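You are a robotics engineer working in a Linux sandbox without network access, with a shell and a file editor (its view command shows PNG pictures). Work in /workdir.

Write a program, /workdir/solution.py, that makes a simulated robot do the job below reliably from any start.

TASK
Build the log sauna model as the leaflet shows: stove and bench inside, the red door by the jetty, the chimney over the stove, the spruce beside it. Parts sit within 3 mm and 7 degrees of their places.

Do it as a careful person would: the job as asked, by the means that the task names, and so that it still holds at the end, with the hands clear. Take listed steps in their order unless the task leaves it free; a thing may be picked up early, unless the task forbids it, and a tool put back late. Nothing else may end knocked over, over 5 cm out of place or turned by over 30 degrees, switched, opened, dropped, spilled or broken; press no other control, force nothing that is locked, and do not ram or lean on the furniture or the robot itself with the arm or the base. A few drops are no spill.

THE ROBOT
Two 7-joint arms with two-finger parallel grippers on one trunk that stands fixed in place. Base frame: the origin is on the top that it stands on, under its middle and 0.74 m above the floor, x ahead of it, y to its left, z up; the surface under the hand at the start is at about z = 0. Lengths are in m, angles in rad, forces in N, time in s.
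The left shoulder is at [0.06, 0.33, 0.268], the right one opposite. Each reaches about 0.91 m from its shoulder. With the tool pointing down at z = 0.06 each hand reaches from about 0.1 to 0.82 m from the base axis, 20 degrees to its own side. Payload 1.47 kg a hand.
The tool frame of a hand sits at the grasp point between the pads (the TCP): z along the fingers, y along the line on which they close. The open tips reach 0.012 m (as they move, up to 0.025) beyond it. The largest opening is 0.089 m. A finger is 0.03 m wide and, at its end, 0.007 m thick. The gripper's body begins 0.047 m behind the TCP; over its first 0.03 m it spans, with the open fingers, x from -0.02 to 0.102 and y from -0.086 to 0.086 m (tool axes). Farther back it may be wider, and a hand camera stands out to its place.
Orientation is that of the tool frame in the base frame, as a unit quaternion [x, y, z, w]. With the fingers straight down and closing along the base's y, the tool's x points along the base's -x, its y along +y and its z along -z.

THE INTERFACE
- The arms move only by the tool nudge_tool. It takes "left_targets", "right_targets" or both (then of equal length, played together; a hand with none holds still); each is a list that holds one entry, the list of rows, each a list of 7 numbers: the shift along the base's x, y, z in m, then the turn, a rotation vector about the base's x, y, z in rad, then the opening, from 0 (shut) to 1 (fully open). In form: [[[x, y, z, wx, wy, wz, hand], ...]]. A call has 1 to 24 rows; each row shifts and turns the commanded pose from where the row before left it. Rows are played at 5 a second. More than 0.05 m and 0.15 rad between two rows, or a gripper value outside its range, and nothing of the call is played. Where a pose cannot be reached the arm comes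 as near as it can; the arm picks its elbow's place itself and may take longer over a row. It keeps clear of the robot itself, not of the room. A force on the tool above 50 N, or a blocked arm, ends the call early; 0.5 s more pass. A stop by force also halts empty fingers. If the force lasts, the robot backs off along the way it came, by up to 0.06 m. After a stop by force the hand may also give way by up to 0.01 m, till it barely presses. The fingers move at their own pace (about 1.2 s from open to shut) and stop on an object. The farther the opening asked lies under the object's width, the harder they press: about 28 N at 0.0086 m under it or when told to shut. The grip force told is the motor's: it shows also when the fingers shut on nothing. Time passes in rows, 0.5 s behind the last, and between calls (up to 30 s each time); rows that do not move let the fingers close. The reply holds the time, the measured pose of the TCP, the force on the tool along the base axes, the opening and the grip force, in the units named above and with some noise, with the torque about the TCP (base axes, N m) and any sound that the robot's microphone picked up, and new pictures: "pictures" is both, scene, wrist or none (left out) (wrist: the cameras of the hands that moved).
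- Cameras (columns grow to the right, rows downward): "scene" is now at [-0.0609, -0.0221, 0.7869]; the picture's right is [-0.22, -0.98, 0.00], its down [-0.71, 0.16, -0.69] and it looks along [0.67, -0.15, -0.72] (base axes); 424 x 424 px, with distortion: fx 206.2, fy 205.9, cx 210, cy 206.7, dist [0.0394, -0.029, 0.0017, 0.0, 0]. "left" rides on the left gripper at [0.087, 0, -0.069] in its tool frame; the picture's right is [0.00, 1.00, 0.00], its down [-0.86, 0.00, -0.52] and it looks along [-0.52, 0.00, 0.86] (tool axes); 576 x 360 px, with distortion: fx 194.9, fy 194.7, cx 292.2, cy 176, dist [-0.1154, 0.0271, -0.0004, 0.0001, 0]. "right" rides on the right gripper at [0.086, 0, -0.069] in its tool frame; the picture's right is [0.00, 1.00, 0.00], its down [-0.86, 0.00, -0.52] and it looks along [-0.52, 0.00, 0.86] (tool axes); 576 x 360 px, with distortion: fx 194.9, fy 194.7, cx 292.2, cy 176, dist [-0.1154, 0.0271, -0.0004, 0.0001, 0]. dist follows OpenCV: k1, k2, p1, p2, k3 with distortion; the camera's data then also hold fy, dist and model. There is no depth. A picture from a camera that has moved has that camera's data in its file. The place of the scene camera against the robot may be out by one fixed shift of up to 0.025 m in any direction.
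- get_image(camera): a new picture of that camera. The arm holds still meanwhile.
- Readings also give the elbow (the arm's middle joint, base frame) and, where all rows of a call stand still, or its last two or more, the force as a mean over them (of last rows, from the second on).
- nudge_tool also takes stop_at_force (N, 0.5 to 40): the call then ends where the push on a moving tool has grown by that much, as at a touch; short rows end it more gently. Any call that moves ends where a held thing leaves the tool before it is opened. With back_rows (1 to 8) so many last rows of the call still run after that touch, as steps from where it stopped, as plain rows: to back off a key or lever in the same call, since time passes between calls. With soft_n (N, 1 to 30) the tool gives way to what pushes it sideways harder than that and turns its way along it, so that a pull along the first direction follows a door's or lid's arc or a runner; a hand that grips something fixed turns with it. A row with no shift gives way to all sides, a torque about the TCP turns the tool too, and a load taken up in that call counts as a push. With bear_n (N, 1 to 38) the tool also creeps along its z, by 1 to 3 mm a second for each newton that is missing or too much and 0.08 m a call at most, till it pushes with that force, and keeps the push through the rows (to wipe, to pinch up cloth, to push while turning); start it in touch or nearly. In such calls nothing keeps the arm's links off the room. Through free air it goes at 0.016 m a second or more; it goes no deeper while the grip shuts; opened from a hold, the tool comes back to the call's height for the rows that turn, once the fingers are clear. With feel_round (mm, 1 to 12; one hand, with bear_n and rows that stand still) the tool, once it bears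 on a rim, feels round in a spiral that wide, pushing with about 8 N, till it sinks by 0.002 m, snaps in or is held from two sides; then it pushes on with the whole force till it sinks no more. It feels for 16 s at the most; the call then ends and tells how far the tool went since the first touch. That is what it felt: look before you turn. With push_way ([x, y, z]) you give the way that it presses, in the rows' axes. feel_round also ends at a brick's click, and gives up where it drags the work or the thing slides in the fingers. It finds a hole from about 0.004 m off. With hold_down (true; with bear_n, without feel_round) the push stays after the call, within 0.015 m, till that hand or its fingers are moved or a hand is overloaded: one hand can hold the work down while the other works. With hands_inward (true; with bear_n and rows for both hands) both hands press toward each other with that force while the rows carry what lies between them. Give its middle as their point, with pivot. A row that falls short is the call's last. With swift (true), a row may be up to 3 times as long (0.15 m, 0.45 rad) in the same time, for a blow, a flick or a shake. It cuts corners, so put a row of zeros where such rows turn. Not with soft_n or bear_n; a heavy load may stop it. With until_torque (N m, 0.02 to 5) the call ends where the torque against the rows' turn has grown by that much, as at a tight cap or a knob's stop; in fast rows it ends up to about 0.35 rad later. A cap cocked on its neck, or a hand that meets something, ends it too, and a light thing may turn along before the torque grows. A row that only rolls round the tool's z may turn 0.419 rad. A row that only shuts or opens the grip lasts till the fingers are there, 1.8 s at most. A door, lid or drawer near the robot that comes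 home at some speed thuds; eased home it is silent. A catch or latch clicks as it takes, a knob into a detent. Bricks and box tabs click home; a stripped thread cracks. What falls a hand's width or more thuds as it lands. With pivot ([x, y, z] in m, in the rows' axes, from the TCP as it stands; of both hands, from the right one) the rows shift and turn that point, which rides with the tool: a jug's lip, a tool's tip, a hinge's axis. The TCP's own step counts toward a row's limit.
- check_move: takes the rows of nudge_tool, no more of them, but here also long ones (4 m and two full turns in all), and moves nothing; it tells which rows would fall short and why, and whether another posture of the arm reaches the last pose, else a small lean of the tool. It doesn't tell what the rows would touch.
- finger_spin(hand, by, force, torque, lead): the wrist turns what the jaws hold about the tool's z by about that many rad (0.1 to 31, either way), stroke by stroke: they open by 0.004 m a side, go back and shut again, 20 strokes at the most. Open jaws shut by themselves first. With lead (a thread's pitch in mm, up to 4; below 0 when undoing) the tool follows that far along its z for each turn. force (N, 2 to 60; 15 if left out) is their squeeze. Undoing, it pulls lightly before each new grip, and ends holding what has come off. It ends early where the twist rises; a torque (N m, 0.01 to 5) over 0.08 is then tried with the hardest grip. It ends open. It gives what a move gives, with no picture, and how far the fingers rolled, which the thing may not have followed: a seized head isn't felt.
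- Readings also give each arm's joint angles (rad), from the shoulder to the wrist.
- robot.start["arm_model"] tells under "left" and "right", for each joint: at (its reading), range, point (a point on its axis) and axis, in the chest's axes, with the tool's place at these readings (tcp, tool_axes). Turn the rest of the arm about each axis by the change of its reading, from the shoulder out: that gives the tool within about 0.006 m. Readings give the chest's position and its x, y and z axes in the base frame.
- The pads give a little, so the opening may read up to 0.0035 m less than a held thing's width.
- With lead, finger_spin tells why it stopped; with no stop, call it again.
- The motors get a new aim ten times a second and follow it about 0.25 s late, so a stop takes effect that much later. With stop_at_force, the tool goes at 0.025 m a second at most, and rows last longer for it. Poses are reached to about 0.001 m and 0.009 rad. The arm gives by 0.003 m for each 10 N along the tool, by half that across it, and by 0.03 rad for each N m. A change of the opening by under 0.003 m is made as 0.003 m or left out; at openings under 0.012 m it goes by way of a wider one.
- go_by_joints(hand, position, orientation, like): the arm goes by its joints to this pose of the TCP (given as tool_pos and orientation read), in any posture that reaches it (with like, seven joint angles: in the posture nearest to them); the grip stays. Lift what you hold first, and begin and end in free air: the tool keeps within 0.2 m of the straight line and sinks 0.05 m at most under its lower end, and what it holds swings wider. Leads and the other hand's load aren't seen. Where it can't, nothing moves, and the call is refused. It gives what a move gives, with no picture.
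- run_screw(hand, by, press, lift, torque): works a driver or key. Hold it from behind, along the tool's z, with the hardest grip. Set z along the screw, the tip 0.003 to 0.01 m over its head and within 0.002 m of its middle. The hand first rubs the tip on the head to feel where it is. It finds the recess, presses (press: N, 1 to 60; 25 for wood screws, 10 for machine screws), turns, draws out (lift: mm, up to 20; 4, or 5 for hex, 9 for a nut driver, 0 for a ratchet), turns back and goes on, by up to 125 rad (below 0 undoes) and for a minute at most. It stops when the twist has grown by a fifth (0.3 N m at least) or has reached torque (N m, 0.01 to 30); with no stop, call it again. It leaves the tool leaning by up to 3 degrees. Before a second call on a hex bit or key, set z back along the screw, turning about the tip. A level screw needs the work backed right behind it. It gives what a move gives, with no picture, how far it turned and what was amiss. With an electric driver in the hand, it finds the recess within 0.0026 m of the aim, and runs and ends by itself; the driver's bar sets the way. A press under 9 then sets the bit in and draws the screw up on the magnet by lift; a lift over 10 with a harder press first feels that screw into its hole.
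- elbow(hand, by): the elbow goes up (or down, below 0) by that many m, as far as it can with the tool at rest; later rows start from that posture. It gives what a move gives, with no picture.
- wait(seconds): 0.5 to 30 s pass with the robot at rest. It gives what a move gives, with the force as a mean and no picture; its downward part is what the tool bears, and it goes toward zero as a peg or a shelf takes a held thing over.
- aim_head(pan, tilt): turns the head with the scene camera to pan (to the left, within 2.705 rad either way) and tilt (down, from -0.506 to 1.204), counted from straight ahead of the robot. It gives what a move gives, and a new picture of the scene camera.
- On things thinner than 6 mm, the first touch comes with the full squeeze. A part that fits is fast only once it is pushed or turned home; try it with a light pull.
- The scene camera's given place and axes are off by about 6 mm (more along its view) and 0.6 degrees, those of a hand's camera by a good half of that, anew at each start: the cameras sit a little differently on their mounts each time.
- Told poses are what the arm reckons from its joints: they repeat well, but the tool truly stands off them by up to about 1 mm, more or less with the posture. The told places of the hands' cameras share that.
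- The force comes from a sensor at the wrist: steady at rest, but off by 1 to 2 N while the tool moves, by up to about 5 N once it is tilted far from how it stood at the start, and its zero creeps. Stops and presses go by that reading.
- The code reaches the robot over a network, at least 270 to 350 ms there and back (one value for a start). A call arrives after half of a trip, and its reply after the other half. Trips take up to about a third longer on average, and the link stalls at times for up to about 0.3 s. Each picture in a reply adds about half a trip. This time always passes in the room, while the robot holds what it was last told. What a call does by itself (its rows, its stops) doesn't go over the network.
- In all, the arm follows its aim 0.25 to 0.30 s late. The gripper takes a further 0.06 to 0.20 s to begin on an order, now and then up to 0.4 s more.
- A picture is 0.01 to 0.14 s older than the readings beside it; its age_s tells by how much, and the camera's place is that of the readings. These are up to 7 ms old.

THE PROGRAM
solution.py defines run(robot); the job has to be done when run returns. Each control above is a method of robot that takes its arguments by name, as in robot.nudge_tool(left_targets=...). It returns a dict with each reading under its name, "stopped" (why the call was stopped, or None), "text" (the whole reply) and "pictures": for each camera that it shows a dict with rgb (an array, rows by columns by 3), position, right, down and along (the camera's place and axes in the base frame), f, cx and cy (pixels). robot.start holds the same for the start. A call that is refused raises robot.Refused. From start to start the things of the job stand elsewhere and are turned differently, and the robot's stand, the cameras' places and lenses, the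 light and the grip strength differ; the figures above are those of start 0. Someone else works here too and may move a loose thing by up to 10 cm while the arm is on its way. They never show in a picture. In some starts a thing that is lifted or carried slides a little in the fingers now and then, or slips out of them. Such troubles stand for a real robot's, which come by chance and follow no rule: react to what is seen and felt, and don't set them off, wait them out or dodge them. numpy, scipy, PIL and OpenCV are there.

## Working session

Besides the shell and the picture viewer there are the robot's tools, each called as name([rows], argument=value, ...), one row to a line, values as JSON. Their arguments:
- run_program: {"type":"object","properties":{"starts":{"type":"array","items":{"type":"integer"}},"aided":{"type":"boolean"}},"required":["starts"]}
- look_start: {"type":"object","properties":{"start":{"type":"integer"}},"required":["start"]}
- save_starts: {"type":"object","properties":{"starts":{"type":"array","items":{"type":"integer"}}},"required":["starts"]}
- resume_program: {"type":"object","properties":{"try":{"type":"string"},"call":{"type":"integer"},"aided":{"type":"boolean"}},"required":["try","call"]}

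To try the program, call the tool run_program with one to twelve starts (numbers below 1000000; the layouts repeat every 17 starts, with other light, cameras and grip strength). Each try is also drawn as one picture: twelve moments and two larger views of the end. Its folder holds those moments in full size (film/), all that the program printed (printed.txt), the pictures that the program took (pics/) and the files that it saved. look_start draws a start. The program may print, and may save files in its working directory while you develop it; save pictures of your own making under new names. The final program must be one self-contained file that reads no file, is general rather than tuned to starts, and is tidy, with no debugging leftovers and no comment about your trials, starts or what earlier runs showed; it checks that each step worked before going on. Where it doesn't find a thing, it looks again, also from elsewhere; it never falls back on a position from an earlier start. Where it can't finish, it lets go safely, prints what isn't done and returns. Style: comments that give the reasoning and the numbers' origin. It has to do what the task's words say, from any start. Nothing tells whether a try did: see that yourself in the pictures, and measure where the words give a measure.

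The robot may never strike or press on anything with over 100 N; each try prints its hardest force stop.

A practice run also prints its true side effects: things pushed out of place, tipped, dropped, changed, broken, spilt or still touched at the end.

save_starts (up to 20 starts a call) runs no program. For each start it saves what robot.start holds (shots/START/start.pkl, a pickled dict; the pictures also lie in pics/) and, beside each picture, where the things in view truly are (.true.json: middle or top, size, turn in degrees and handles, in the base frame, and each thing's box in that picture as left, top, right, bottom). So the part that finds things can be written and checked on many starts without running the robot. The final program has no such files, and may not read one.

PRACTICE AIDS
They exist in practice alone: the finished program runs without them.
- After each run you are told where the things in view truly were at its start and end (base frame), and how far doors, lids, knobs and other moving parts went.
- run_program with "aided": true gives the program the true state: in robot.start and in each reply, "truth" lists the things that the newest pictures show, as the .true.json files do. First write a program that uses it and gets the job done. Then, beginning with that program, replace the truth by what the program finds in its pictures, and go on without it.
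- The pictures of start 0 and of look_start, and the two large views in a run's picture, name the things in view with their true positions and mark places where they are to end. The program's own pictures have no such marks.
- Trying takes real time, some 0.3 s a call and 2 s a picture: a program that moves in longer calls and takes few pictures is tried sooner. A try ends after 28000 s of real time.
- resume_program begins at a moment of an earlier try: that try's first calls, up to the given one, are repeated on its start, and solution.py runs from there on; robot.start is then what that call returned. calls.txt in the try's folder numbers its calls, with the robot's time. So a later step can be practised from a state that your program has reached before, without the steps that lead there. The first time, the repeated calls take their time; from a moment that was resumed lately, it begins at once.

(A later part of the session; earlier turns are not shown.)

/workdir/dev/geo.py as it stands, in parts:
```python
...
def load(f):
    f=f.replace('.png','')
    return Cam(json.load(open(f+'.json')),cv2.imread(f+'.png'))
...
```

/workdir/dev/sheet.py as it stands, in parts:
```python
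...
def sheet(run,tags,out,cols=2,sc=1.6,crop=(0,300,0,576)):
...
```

```bash
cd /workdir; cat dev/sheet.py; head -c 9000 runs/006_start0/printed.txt
```

```text
import pickle,sys,cv2,numpy as np
def sheet(run,tags,out,cols=2,sc=1.6,crop=(0,300,0,576)):
    S=pickle.load(open(f'runs/{run}/snaps.pkl','rb'))
    ims=[]
    for i,s in enumerate(S):
        if s['tag'] in tags or i in tags:
            im=cv2.resize(np.ascontiguousarray(s['pic']['rgb'][crop[0]:crop[1],crop[2]:crop[3],::-1]),None,fx=sc,fy=sc,interpolation=cv2.INTER_CUBIC)
            cv2.putText(im,f"{i} {s['tag']}",(5,20),0,0.7,(0,0,255),2); ims.append(im)
    while len(ims)%cols: ims.append(ims[0]*0)
    cv2.imwrite(out,np.vstack([np.hstack(ims[i:i+cols]) for i in range(0,len(ims),cols)]))
right jm [ 0.45 -0.55  0.3 ] err [ 0.3 -0.2  0.2] [ 0.003 -0.002  0.002] [-0.435, -0.106, -0.073, 1.95, -0.012, 1.297, 0.641] [-0.51 -0.11  0.    1.95 -0.    1.3   0.63] 4.3 None
left jm [ 0.491 -0.186  0.139] err [ 0.3 -0.2 -0.1] [ 0.002 -0.001  0.   ] [0.867, 0.81, 0.014, 1.115, -0.009, 1.216, -0.518] [ 0.88  0.81  0.    1.12 -0.    1.22 -0.52] 7.8 None
left jm [ 0.509 -0.173  0.139] err [0.3 0.2 0.6] [ 0.002 -0.001 -0.002] [0.836, 0.819, 0.009, 1.098, -0.005, 1.223, 0.323] [ 0.84  0.82  0.    1.1  -0.    1.22  0.32] 10.6 None
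left jm [ 0.511 -0.151  0.139] err [0.2 0.3 0.1] [ 0.002  0.    -0.005] [0.815, 0.744, 0.002, 1.227, 0.0, 1.168, 1.169] [ 0.82  0.75  0.    1.22 -0.    1.17  1.17] 13.2 None
left jm [ 0.495 -0.135  0.139] err [-0.1  0.4 -0.3] [ 0.     0.003 -0.001] [0.822, 0.649, -0.005, 1.384, 0.002, 1.107, 2.04] [ 0.82  0.65  0.    1.38 -0.    1.11  2.04] 15.8 None
left jm [ 0.46  -0.089  0.116] err [-0.2  0.2 -0.2] [ 0.004 -0.004  0.003] [0.773, 0.311, 0.026, 2.135, 0.571, 0.333, 2.208] [0.8  0.31 0.   2.13 0.58 0.33 2.21] 18.3 None
left jm [ 0.512 -0.089  0.116] err [-0.2 -0.2 -0.3] [-0.003 -0.002  0.003] [0.614, 0.539, 0.01, 1.7, 0.576, 0.866, 1.471] [0.62 0.54 0.   1.7  0.58 0.86 1.47] 20.7 None
left jm [0.39 0.26 0.2 ] err [-0.5  0.2  0.1] [ 0.004  0.004 -0.004] [0.206, -0.428, 0.002, 2.538, 0.003, 1.026, 0.208] [ 0.21 -0.42  0.    2.53 -0.    1.03  0.21] 23.8 None
left jm [0.39  0.265 0.07 ] err [0.  0.2 0.1] [ 0.001  0.001 -0.003] [0.239, -0.138, -0.045, 2.717, -0.01, 0.56, -1.367] [ 0.2  -0.13  0.    2.72 -0.    0.56 -1.38] 26.7 None
left jm [0.379 0.259 0.07 ] err [-0.6  0.2 -0.1] [-0.001  0.003 -0.002] [0.164, -0.171, 0.058, 2.752, 0.017, 0.559, -0.489] [ 0.22 -0.17  0.    2.75 -0.    0.56 -0.48] 29.3 None
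left jm [0.376 0.247 0.07 ] err [ 0.3  0.2 -0.1] [-0.002  0.002 -0.002] [0.194, -0.168, 0.066, 2.749, 0.016, 0.559, 0.421] [ 0.26 -0.17  0.    2.75 -0.    0.56  0.43] 31.9 None
left jm [0.383 0.237 0.07 ] err [ 0.3 -0.2 -0.5] [-0.002 -0.001  0.002] [0.223, -0.134, 0.059, 2.714, 0.01, 0.562, 1.319] [ 0.28 -0.14  0.    2.72 -0.    0.56  1.33] 34.5 None
left jm [0.393 0.236 0.07 ] err [-0.   0.2 -0.2] [-0.001 -0.002  0.   ] [0.159, -0.106, 0.12, 2.683, 0.024, 0.567, 2.004] [ 0.28 -0.1   0.    2.68 -0.    0.56  2.02] 36.9 None
left jm [0.404 0.03  0.095] err [-0.2 -0.5 -0. ] [ 0.002  0.002 -0.   ] [0.628, 0.34, -0.003, 1.981, 0.225, 1.117, 0.496] [0.62 0.34 0.   1.98 0.22 1.12 0.5 ] 40.3 None
left jm [0.395 0.047 0.095] err [-0.1 -0.2 -0.1] [-0.     0.004 -0.002] [0.635, 0.11, -0.058, 2.353, 0.543, 0.733, 1.21] [0.57 0.11 0.   2.35 0.53 0.74 1.21] 42.8 None
left jm [0.5  0.35 0.15] err [-0.3  0.6  0.4] [ 0.002 -0.004 -0.002] [0.276, 0.005, -0.323, 2.272, 0.005, 0.867, -0.051] [-0.05  0.01  0.    2.28 -0.    0.86 -0.05] 45.9 None
grip 1 0.0887 0.0 47.0 [0.4998 0.3499 0.1503]
grip 0.75 0.0668 0.0 50.5 [0.4999 0.3499 0.1503]
grip 0.5 0.0439 0.0 54.1 [0.4999 0.3499 0.1502]
grip 0.3 0.0268 0.0 57.6 [0.4998 0.3499 0.1502]
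grip 0.16 0.014 0.0 61.1 [0.4999 0.3499 0.1502]
grip 0.0 0.0 22.6 64.5 [0.4999 0.3499 0.1501]
grip 1 0.0887 0.1 69.1 [0.4999 0.3499 0.15  ]
left jm [0.5  0.3  0.25] err [ 0.  -0.1  0.9] [0.    0.002 0.   ] [0.08, -0.11, -0.01, 2.096, -0.002, 1.154, 0.068] [ 0.07 -0.11  0.    2.1  -0.    1.15  0.07] 70.5 None
left jm [0.47  0.188 0.241] err [ 0.4  0.1 -0. ] [-0.002  0.003  0.005] [-0.272, 0.199, 0.007, 2.286, 1.311, 1.674, -2.512] [-0.27  0.2   0.    2.29  1.32  1.67 -2.51] 74.5 None
right jm [ 0.47 -0.02  0.2 ] err [ 0.7 -1.1 -0.2] [-0.    -0.004  0.002] [0.627, 0.173, 0.019, 1.911, -0.002, 1.061, 0.648] [ 0.65  0.17  0.    1.91 -0.    1.06  0.65] 77.7 None
grip 1 0.0887 0.0 79.5 [ 0.4694 -0.0196  0.1999]
grip 0.16 0.014 0.1 83.6 [ 0.4695 -0.0198  0.1998]
right jm [ 0.47 -0.02  0.2 ] err [-0.1 -0.2 -0.2] [-0.    -0.003 -0.001] [0.719, 0.173, -0.077, 1.913, 0.017, 1.058, 2.204] [ 0.65  0.17  0.    1.91 -0.    1.06  2.22] 88.3 None
grip 1 0.0887 0.0 90.3 [ 0.4698 -0.0201  0.1998]
grip 0.5 0.0448 0.0 94.2 [ 0.4698 -0.0201  0.1997]
grip 0.16 0.0137 0.0 97.6 [ 0.4698 -0.0201  0.1998]
right jm [ 0.47 -0.02  0.2 ] err [-0.3 -0.2 -0.1] [ 0.     0.003 -0.   ] [0.56, 0.169, 0.093, 1.918, -0.021, 1.052, -0.909] [ 0.65  0.17  0.    1.91 -0.    1.06 -0.92] 104.1 None
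grip 1 0.0887 0.0 106.2 [ 0.4697 -0.0202  0.1999]
grip 0.5 0.0448 0.1 109.8 [ 0.4697 -0.0202  0.1999]
grip 0.16 0.0137 0.1 113.5 [ 0.4697 -0.0202  0.1999]
grip 0.5 0.0448 0.1 117.2 [ 0.4697 -0.0202  0.1999]
right jm [ 0.47 -0.02  0.2 ] err [ 0.2  0.3 -0.3] [-0.    -0.003 -0.001] [0.656, 0.173, -0.01, 1.911, 0.003, 1.058, 2.215] [ 0.65  0.17  0.    1.91 -0.    1.06  2.22] 121.8 None
left jm [0.47  0.091 0.165] err [-0.4 -0.1  0.1] [-0.     0.003  0.003] [-0.026, 0.367, 0.019, 2.313, 1.527, 1.504, -2.681] [-0.01  0.37  0.    2.31  1.53  1.51 -2.68] 123.2 None
right jm [ 0.47 -0.03  0.2 ] err [-0.1 -0.2  0.2] [ 0.002 -0.    -0.002] [0.532, 0.154, 0.106, 1.937, -0.019, 1.054, 0.646] [ 0.63  0.15  0.    1.94 -0.    1.05  0.63] 128.1 None
left jm [0.47  0.159 0.159] err [-0.4  0.7  0.4] [-0.001  0.002  0.   ] [-0.192, 0.396, 0.009, 2.286, 1.372, 1.585, -2.693] [-0.18  0.4   0.    2.28  1.37  1.59 -2.69] 131.2 None
right jm [ 0.671 -0.539  0.2  ] err [-0.2 -0.6  0.5] [-0.     0.004  0.001] [-0.318, 0.648, -0.019, 1.213, 0.012, 1.279, -0.37] [-0.33  0.65  0.    1.21 -0.    1.28 -0.36] 133.6 None
grip 0.5280898876404495 0.0475 0.0 135.4 [ 0.6707 -0.5391  0.2001]
right mv [ 0.671 -0.539  0.08 ] err [0.0011 0.0003 0.0006] [ 0.002 -0.002  0.001] [-0.314, 0.759, -0.019, 1.374, 0.014, 1.011, -0.368] [-0.33  0.76  0.    1.38 -0.    1.   -0.36] 137.1
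right mv [ 0.671 -0.539  0.04 ] err [-0.0007 -0.0002 -0.0014] [ 0.    -0.004  0.001] [-0.316, 0.817, -0.017, 1.4, 0.014, 0.927, -0.37] [-0.33  0.82  0.    1.4  -0.    0.93 -0.36] 140.1
grip 0 0.022 27.4 141.8 [ 0.6703 -0.5395  0.0397]
[0.1, 0.2, 0.2]
right mv [ 0.671 -0.539  0.2  ] err [0.     0.     0.0002] [ 0.004  0.    -0.007] [-0.316, 0.649, -0.019, 1.208, 0.009, 1.283, -0.375] [-0.33  0.65  0.    1.21 -0.    1.28 -0.36] 143.9
stove [0.0, 0.2, 0.4] 0.022
right jm [ 0.47 -0.02  0.2 ] err [-1.   0.2  0.3] [-0.    -0.002 -0.006] [0.628, 0.169, 0.021, 1.915, -0.003, 1.058, 0.646] [ 0.65  0.17  0.    1.91 -0.    1.06  0.65] 146.7 None
left jm [0.47  0.081 0.138] err [-0.1  0.8  0.1] [-0.     0.003 -0.001] [-0.002, 0.447, 0.021, 2.29, 1.553, 1.491, -2.738] [ 0.02  0.45  0.    2.29  1.56  1.5  -2.74] 148.8 None
right jm [ 0.47 -0.02  0.2 ] err [ 0.3 -0.2 -0.1] [0.    0.    0.001] [0.677, 0.171, -0.033, 1.915, 0.007, 1.056, 1.515] [ 0.65  0.17  0.    1.91 -0.    1.06  1.52] 152.8 None
right jm [ 0.47 -0.02  0.2 ] err [ 0.2 -0.2 -0.3] [ 0.  0. -0.] [0.719, 0.171, -0.077, 1.915, 0.016, 1.054, 2.208] [ 0.65  0.17  0.    1.91 -0.    1.06  2.22] 156.7 None
right jm [ 0.47 -0.03  0.21] err [ 0.7 -0.4 -0. ] [-0.004 -0.003  0.002] [0.529, 0.021, -0.175, 2.276, 1.208, 0.911, -0.298] [ 0.36  0.02  0.    2.28  1.2   0.9  -0.3 ] 162.5 None
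left jm [0.47  0.159 0.159] err [ 0.1 -0.4  0.3] [-0.     0.003  0.003] [-0.182, 0.4, 0.0, 2.283, 1.374, 1.587, -2.693] [-0.18  0.4   0.    2.28  1.37  1.59 -2.69] 166.5 None
right jm [ 0.671 -0.539  0.2  ] err [-0.7 -1.6 -0.1] [ 0.004 -0.004  0.001] [-0.326, 0.653, -0.007, 1.204, 0.0, 1.286, -0.367] [-0.33  0.65  0.    1.21 -0.    1.28 -0.36] 169.1 None
right mv [ 0.671 -0.539  0.05 ] err [0.0013 0.0014 0.0019] [-0.006  0.008  0.001] [-0.328, 0.796, -0.002, 1.4, 0.012, 0.941, -0.372] [-0.33  0.8   0.    1.4  -0.    0.94 -0.36] 170.9
right mv [ 0.67 -0.54  0.04] err [0.     0.0007 0.    ] [ 0.     0.    -0.001] [-0.325, 0.815, -0.007, 1.403, 0.005, 0.925, -0.37] [-0.33  0.82  0.    1.4  -0.    0.92 -0.37] 172.3
grip 0.5280898876404495 0.0468 0.0 173.8 [ 0.6695 -0.5388  0.0375]
right mv [ 0.671 -0.539  0.2  ] err [-0.0003  0.0001  0.0001] [ 0.    -0.002 -0.001] [-0.323, 0.651, -0.009, 1.206, 0.005, 1.286, -0.368] [-0.33  0.65  0.    1.21 -0.    1.28 -0.36] 175.7
left jm [0.47  0.159 0.159] err [ 0.2 -0.9  0.3] [-0.     0.003 -0.001] [-0.182, 0.398, 0.0, 2.283, 1.375, 1.587, -2.693] [-0.18  0.4   0.    2.28  1.37  1.59 -2.69] 176.8 None
right jm [ 0.621 -0.489  0.2  ] err [-0.2  0.3 -0.1] [0.001 0.002 0.002] [-0.244, 0.4, -0.037, 1.597, 0.016, 1.141, 1.059] [-0.28  0.4   0.    1.59 -0.    1.15  1.07] 179.6 None
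grip 0.7752808988764046 0.0688 0.0 181.3 [ 0.6206 -0.4888  0.2002]
right mv [ 0.621 -0.489  0.08 ] err [-0.0001 -0.0003  0.    ] [ 0.003  0.    -0.001] [-0.239, 0.545, -0.042, 1.737, 0.028, 0.859, 1.051] [-0.28  0.55  0.    1.74 -0.    0.86  1.07] 183.1
right mv [ 0.621 -0.489  0.04 ] err [0.0001 0.0005 0.    ] [ 0.001  0.002 -0.001] [-0.237, 0.614, -0.042, 1.752, 0.033, 0.773, 1.047] [-0.28  0.62  0.    1.75 -0.    0.78  1.07] 186.2
grip 0 0.0439 27.5 188.7 [ 0.6211 -0.4886  0.0404]
[0.2, 0.0, -0.1]
right mv [ 0.621 -0.489  0.2  ] err [ 0.0002  0.     -0.0011] [ 0.004 -0.001  0.   ] [-0.223, 0.403, -0.063, 1.593, 0.023, 1.143, 1.052] [-0.28  0.4   0.    1.59 -0.    1.15  1.07] 191.2
bench [0.
```

```bash
cd /workdir; grep -nE "^(stove|bench|log|gable|roof|REFUSED|STOP|grip 0 )" runs/006_start0/printed.txt; python3 - <<'E'
import pickle,sys
sys.path.insert(0,'dev')
from sheet import sheet
S=pickle.load(open('runs/006_start0/snaps.pkl','rb'))
print([(i,s['tag']) for i,s in enumerate(S)])
sheet('006_start0',['grip180','grip90','finger'],'v/a.png',cols=3,sc=1.15,crop=(0,360,0,576))
sheet('006_start0',['stove','bench'],'v/b.png',cols=4,sc=3,crop=(30,160,215,370))
sheet('006_start0',['log','gable','roof'],'v/c.png',cols=3,sc=2.2,crop=(20,190,150,440))
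E
```

```text
46:grip 0 0.022 27.4 141.8 [ 0.6703 -0.5395  0.0397]
49:stove [0.0, 0.2, 0.4] 0.022
66:grip 0 0.0439 27.5 188.7 [ 0.6211 -0.4886  0.0404]
69:bench [0.1, 0.1, -0.1] 0.0439
86:grip 0 0.014 27.9 238.0 [ 0.5546 -0.3766  0.0343]
89:log [0.1, 0.0, -0.3] 0.014
106:grip 0 0.014 28.1 284.0 [ 0.4632 -0.3789  0.0446]
109:gable [-0.1, 0.0, -0.2] 0.014
126:grip 0 0.0124 27.5 327.3 [ 0.39   -0.5724  0.0783]
129:roof [0.2, 0.3, -0.9] 0.0121
[(0, 'lplinth'), (1, 'lplinth'), (2, 'lplinth'), (3, 'lplinth'), (4, 'lplinth'), (5, 'lplinth'), (6, 'spruce'), (7, 'spruce'), (8, 'spruce'), (9, 'spruce'), (10, 'spruce'), (11, 'chim'), (12, 'chim'), (13, 'own'), (14, 'own'), (15, 'own'), (16, 'own'), (17, 'own'), (18, 'own'), (19, 'grip180'), (20, 'grip180'), (21, 'grip90'), (22, 'grip90'), (23, 'grip90'), (24, 'grip270'), (25, 'grip270'), (26, 'grip270'), (27, 'finger'), (28, 'finger'), (29, 'prestove'), (30, 'heldstove'), (31, 'stove'), (32, 'stove'), (33, 'stove'), (34, 'stove'), (35, 'prebench'), (36, 'heldbench'), (37, 'bench'), (38, 'bench'), (39, 'bench'), (40, 'bench'), (41, 'prelog'), (42, 'heldlog'), (43, 'log'), (44, 'log'), (45, 'log'), (46, 'log'), (47, 'pregable'), (48, 'heldgable'), (49, 'gable'), (50, 'gable'), (51, 'gable'), (52, 'gable'), (53, 'preroof'), (54, 'heldroof'), (55, 'roof'), (56, 'roof'), (57, 'roof'), (58, 'roof')]
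```

View /workdir/v/a.png

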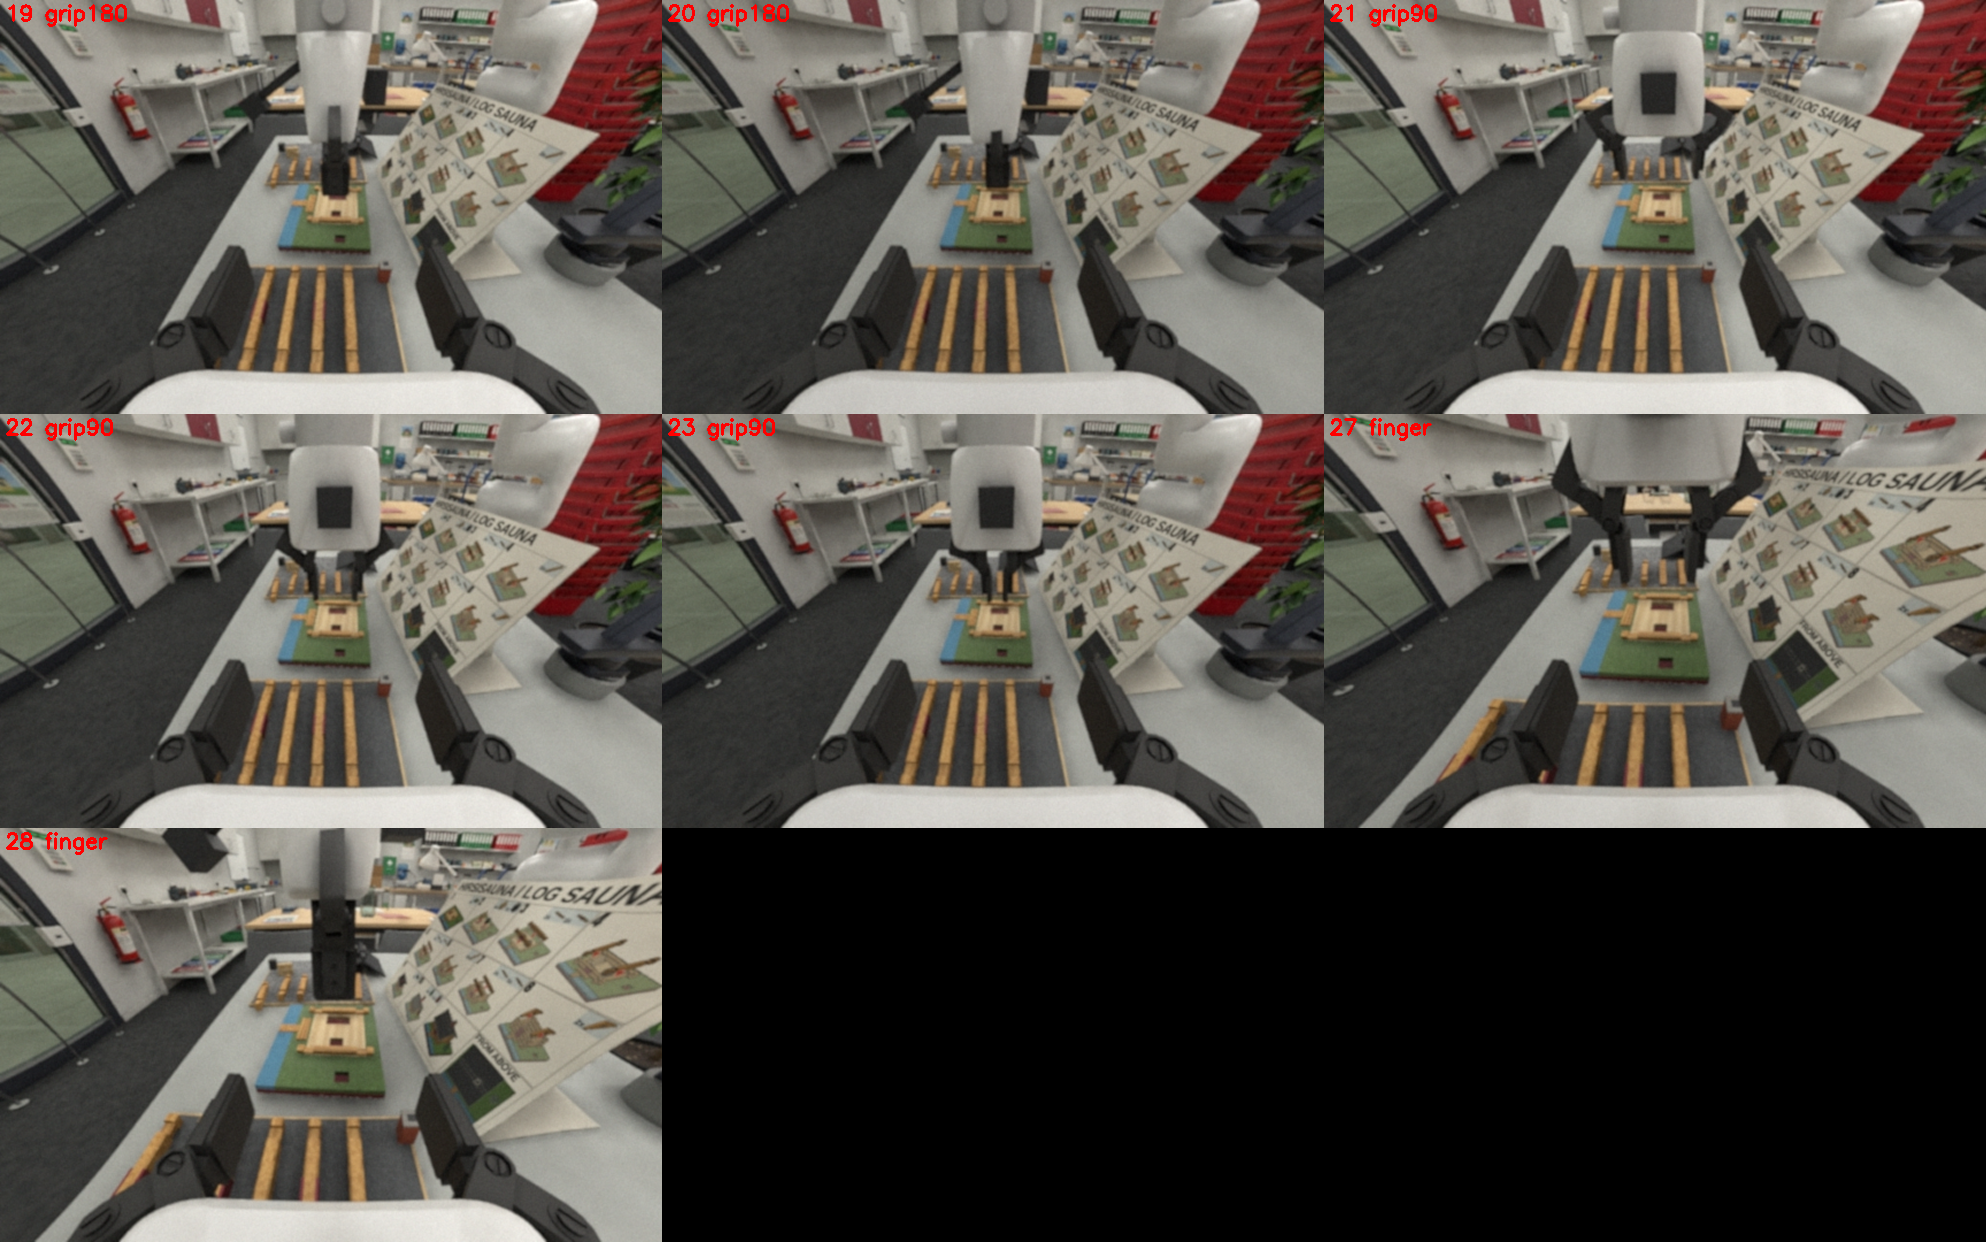

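View /workdir/v/b.png

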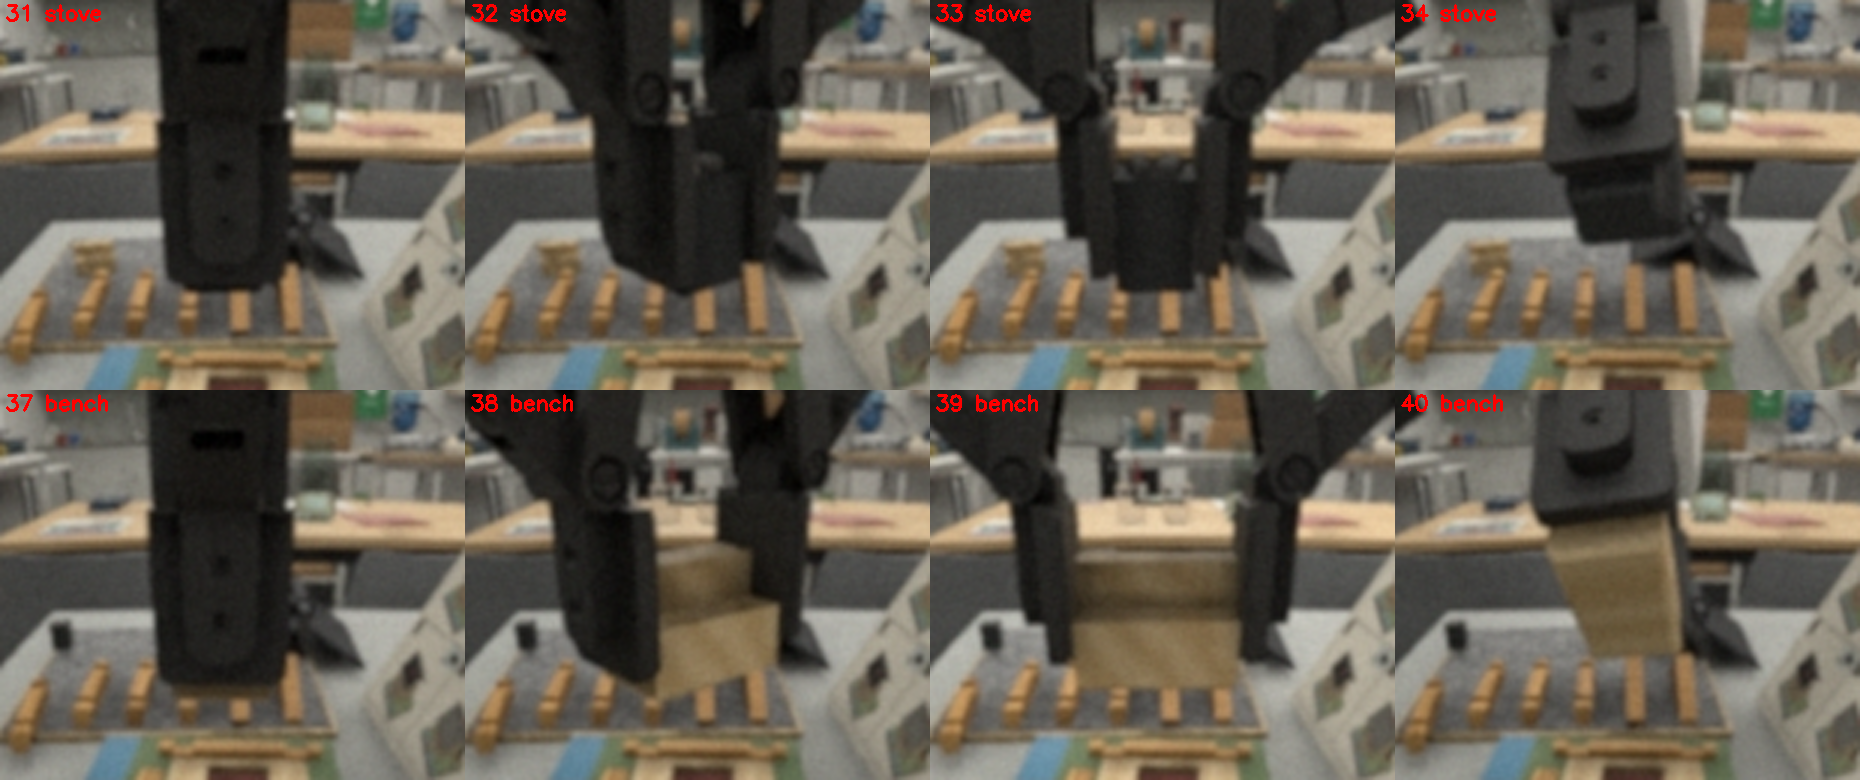

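View /workdir/v/c.png

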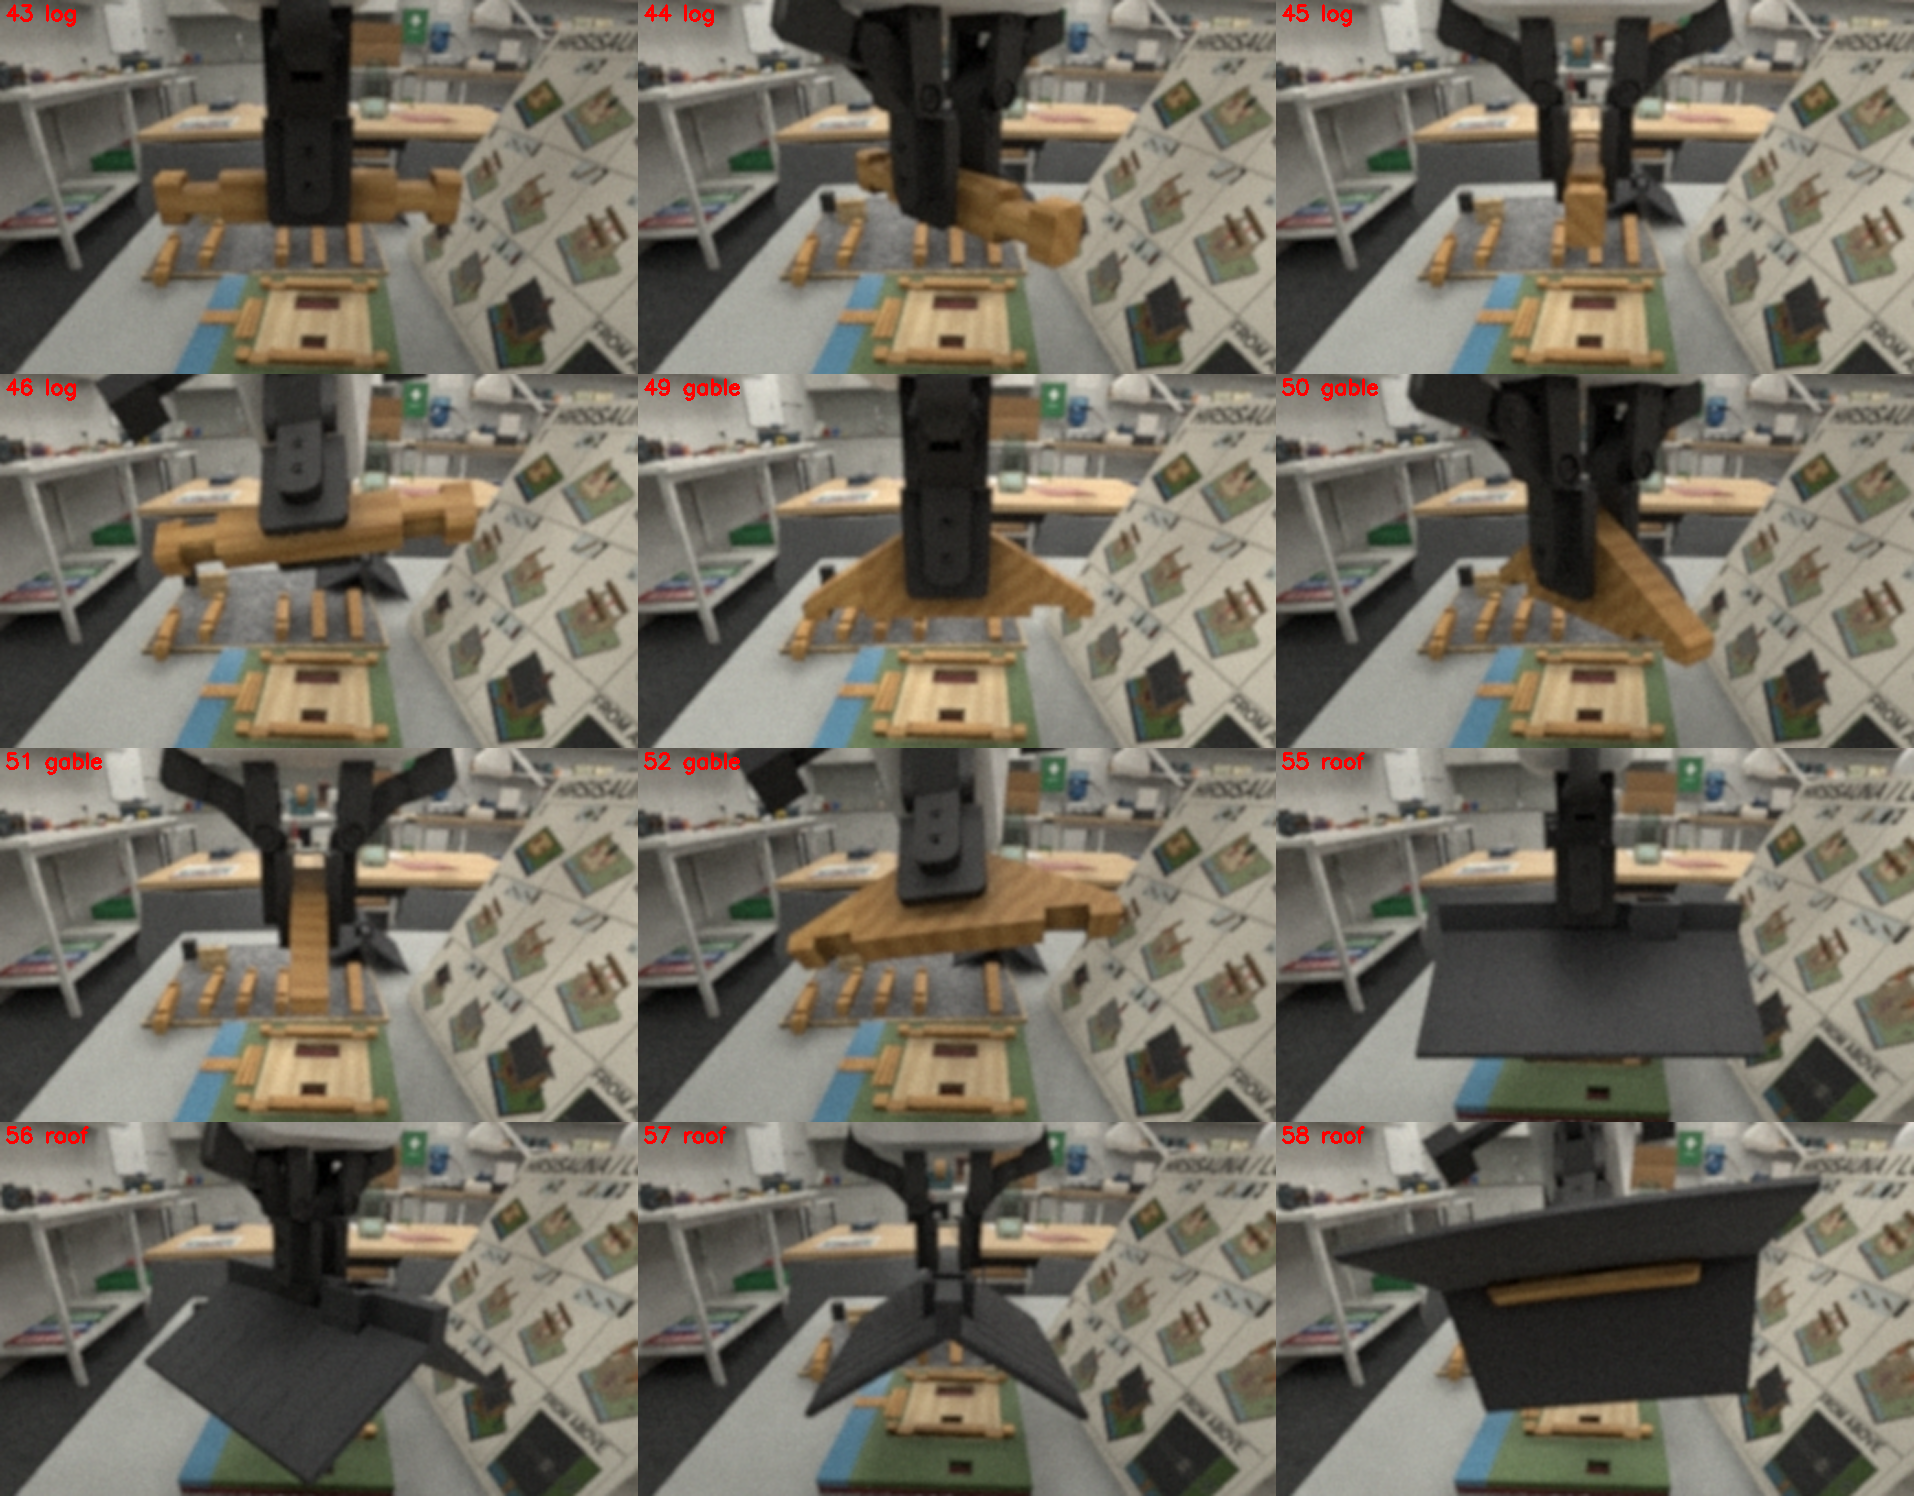

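```bash
cd /workdir; python3 - <<'E'
import pickle,sys
sys.path.insert(0,'dev')
from sheet import sheet
sheet('006_start0',['spruce','chim'],'v/a.png',cols=4,sc=4,crop=(125,225,232,350))
sheet('006_start0',['prestove','heldstove','prebench','heldbench','prelog','heldlog','pregable','heldgable','preroof','heldroof',13,17],'v/b.png',cols=4,sc=1.7,crop=(40,330,150,430))
E
```

```text
(no output)
```

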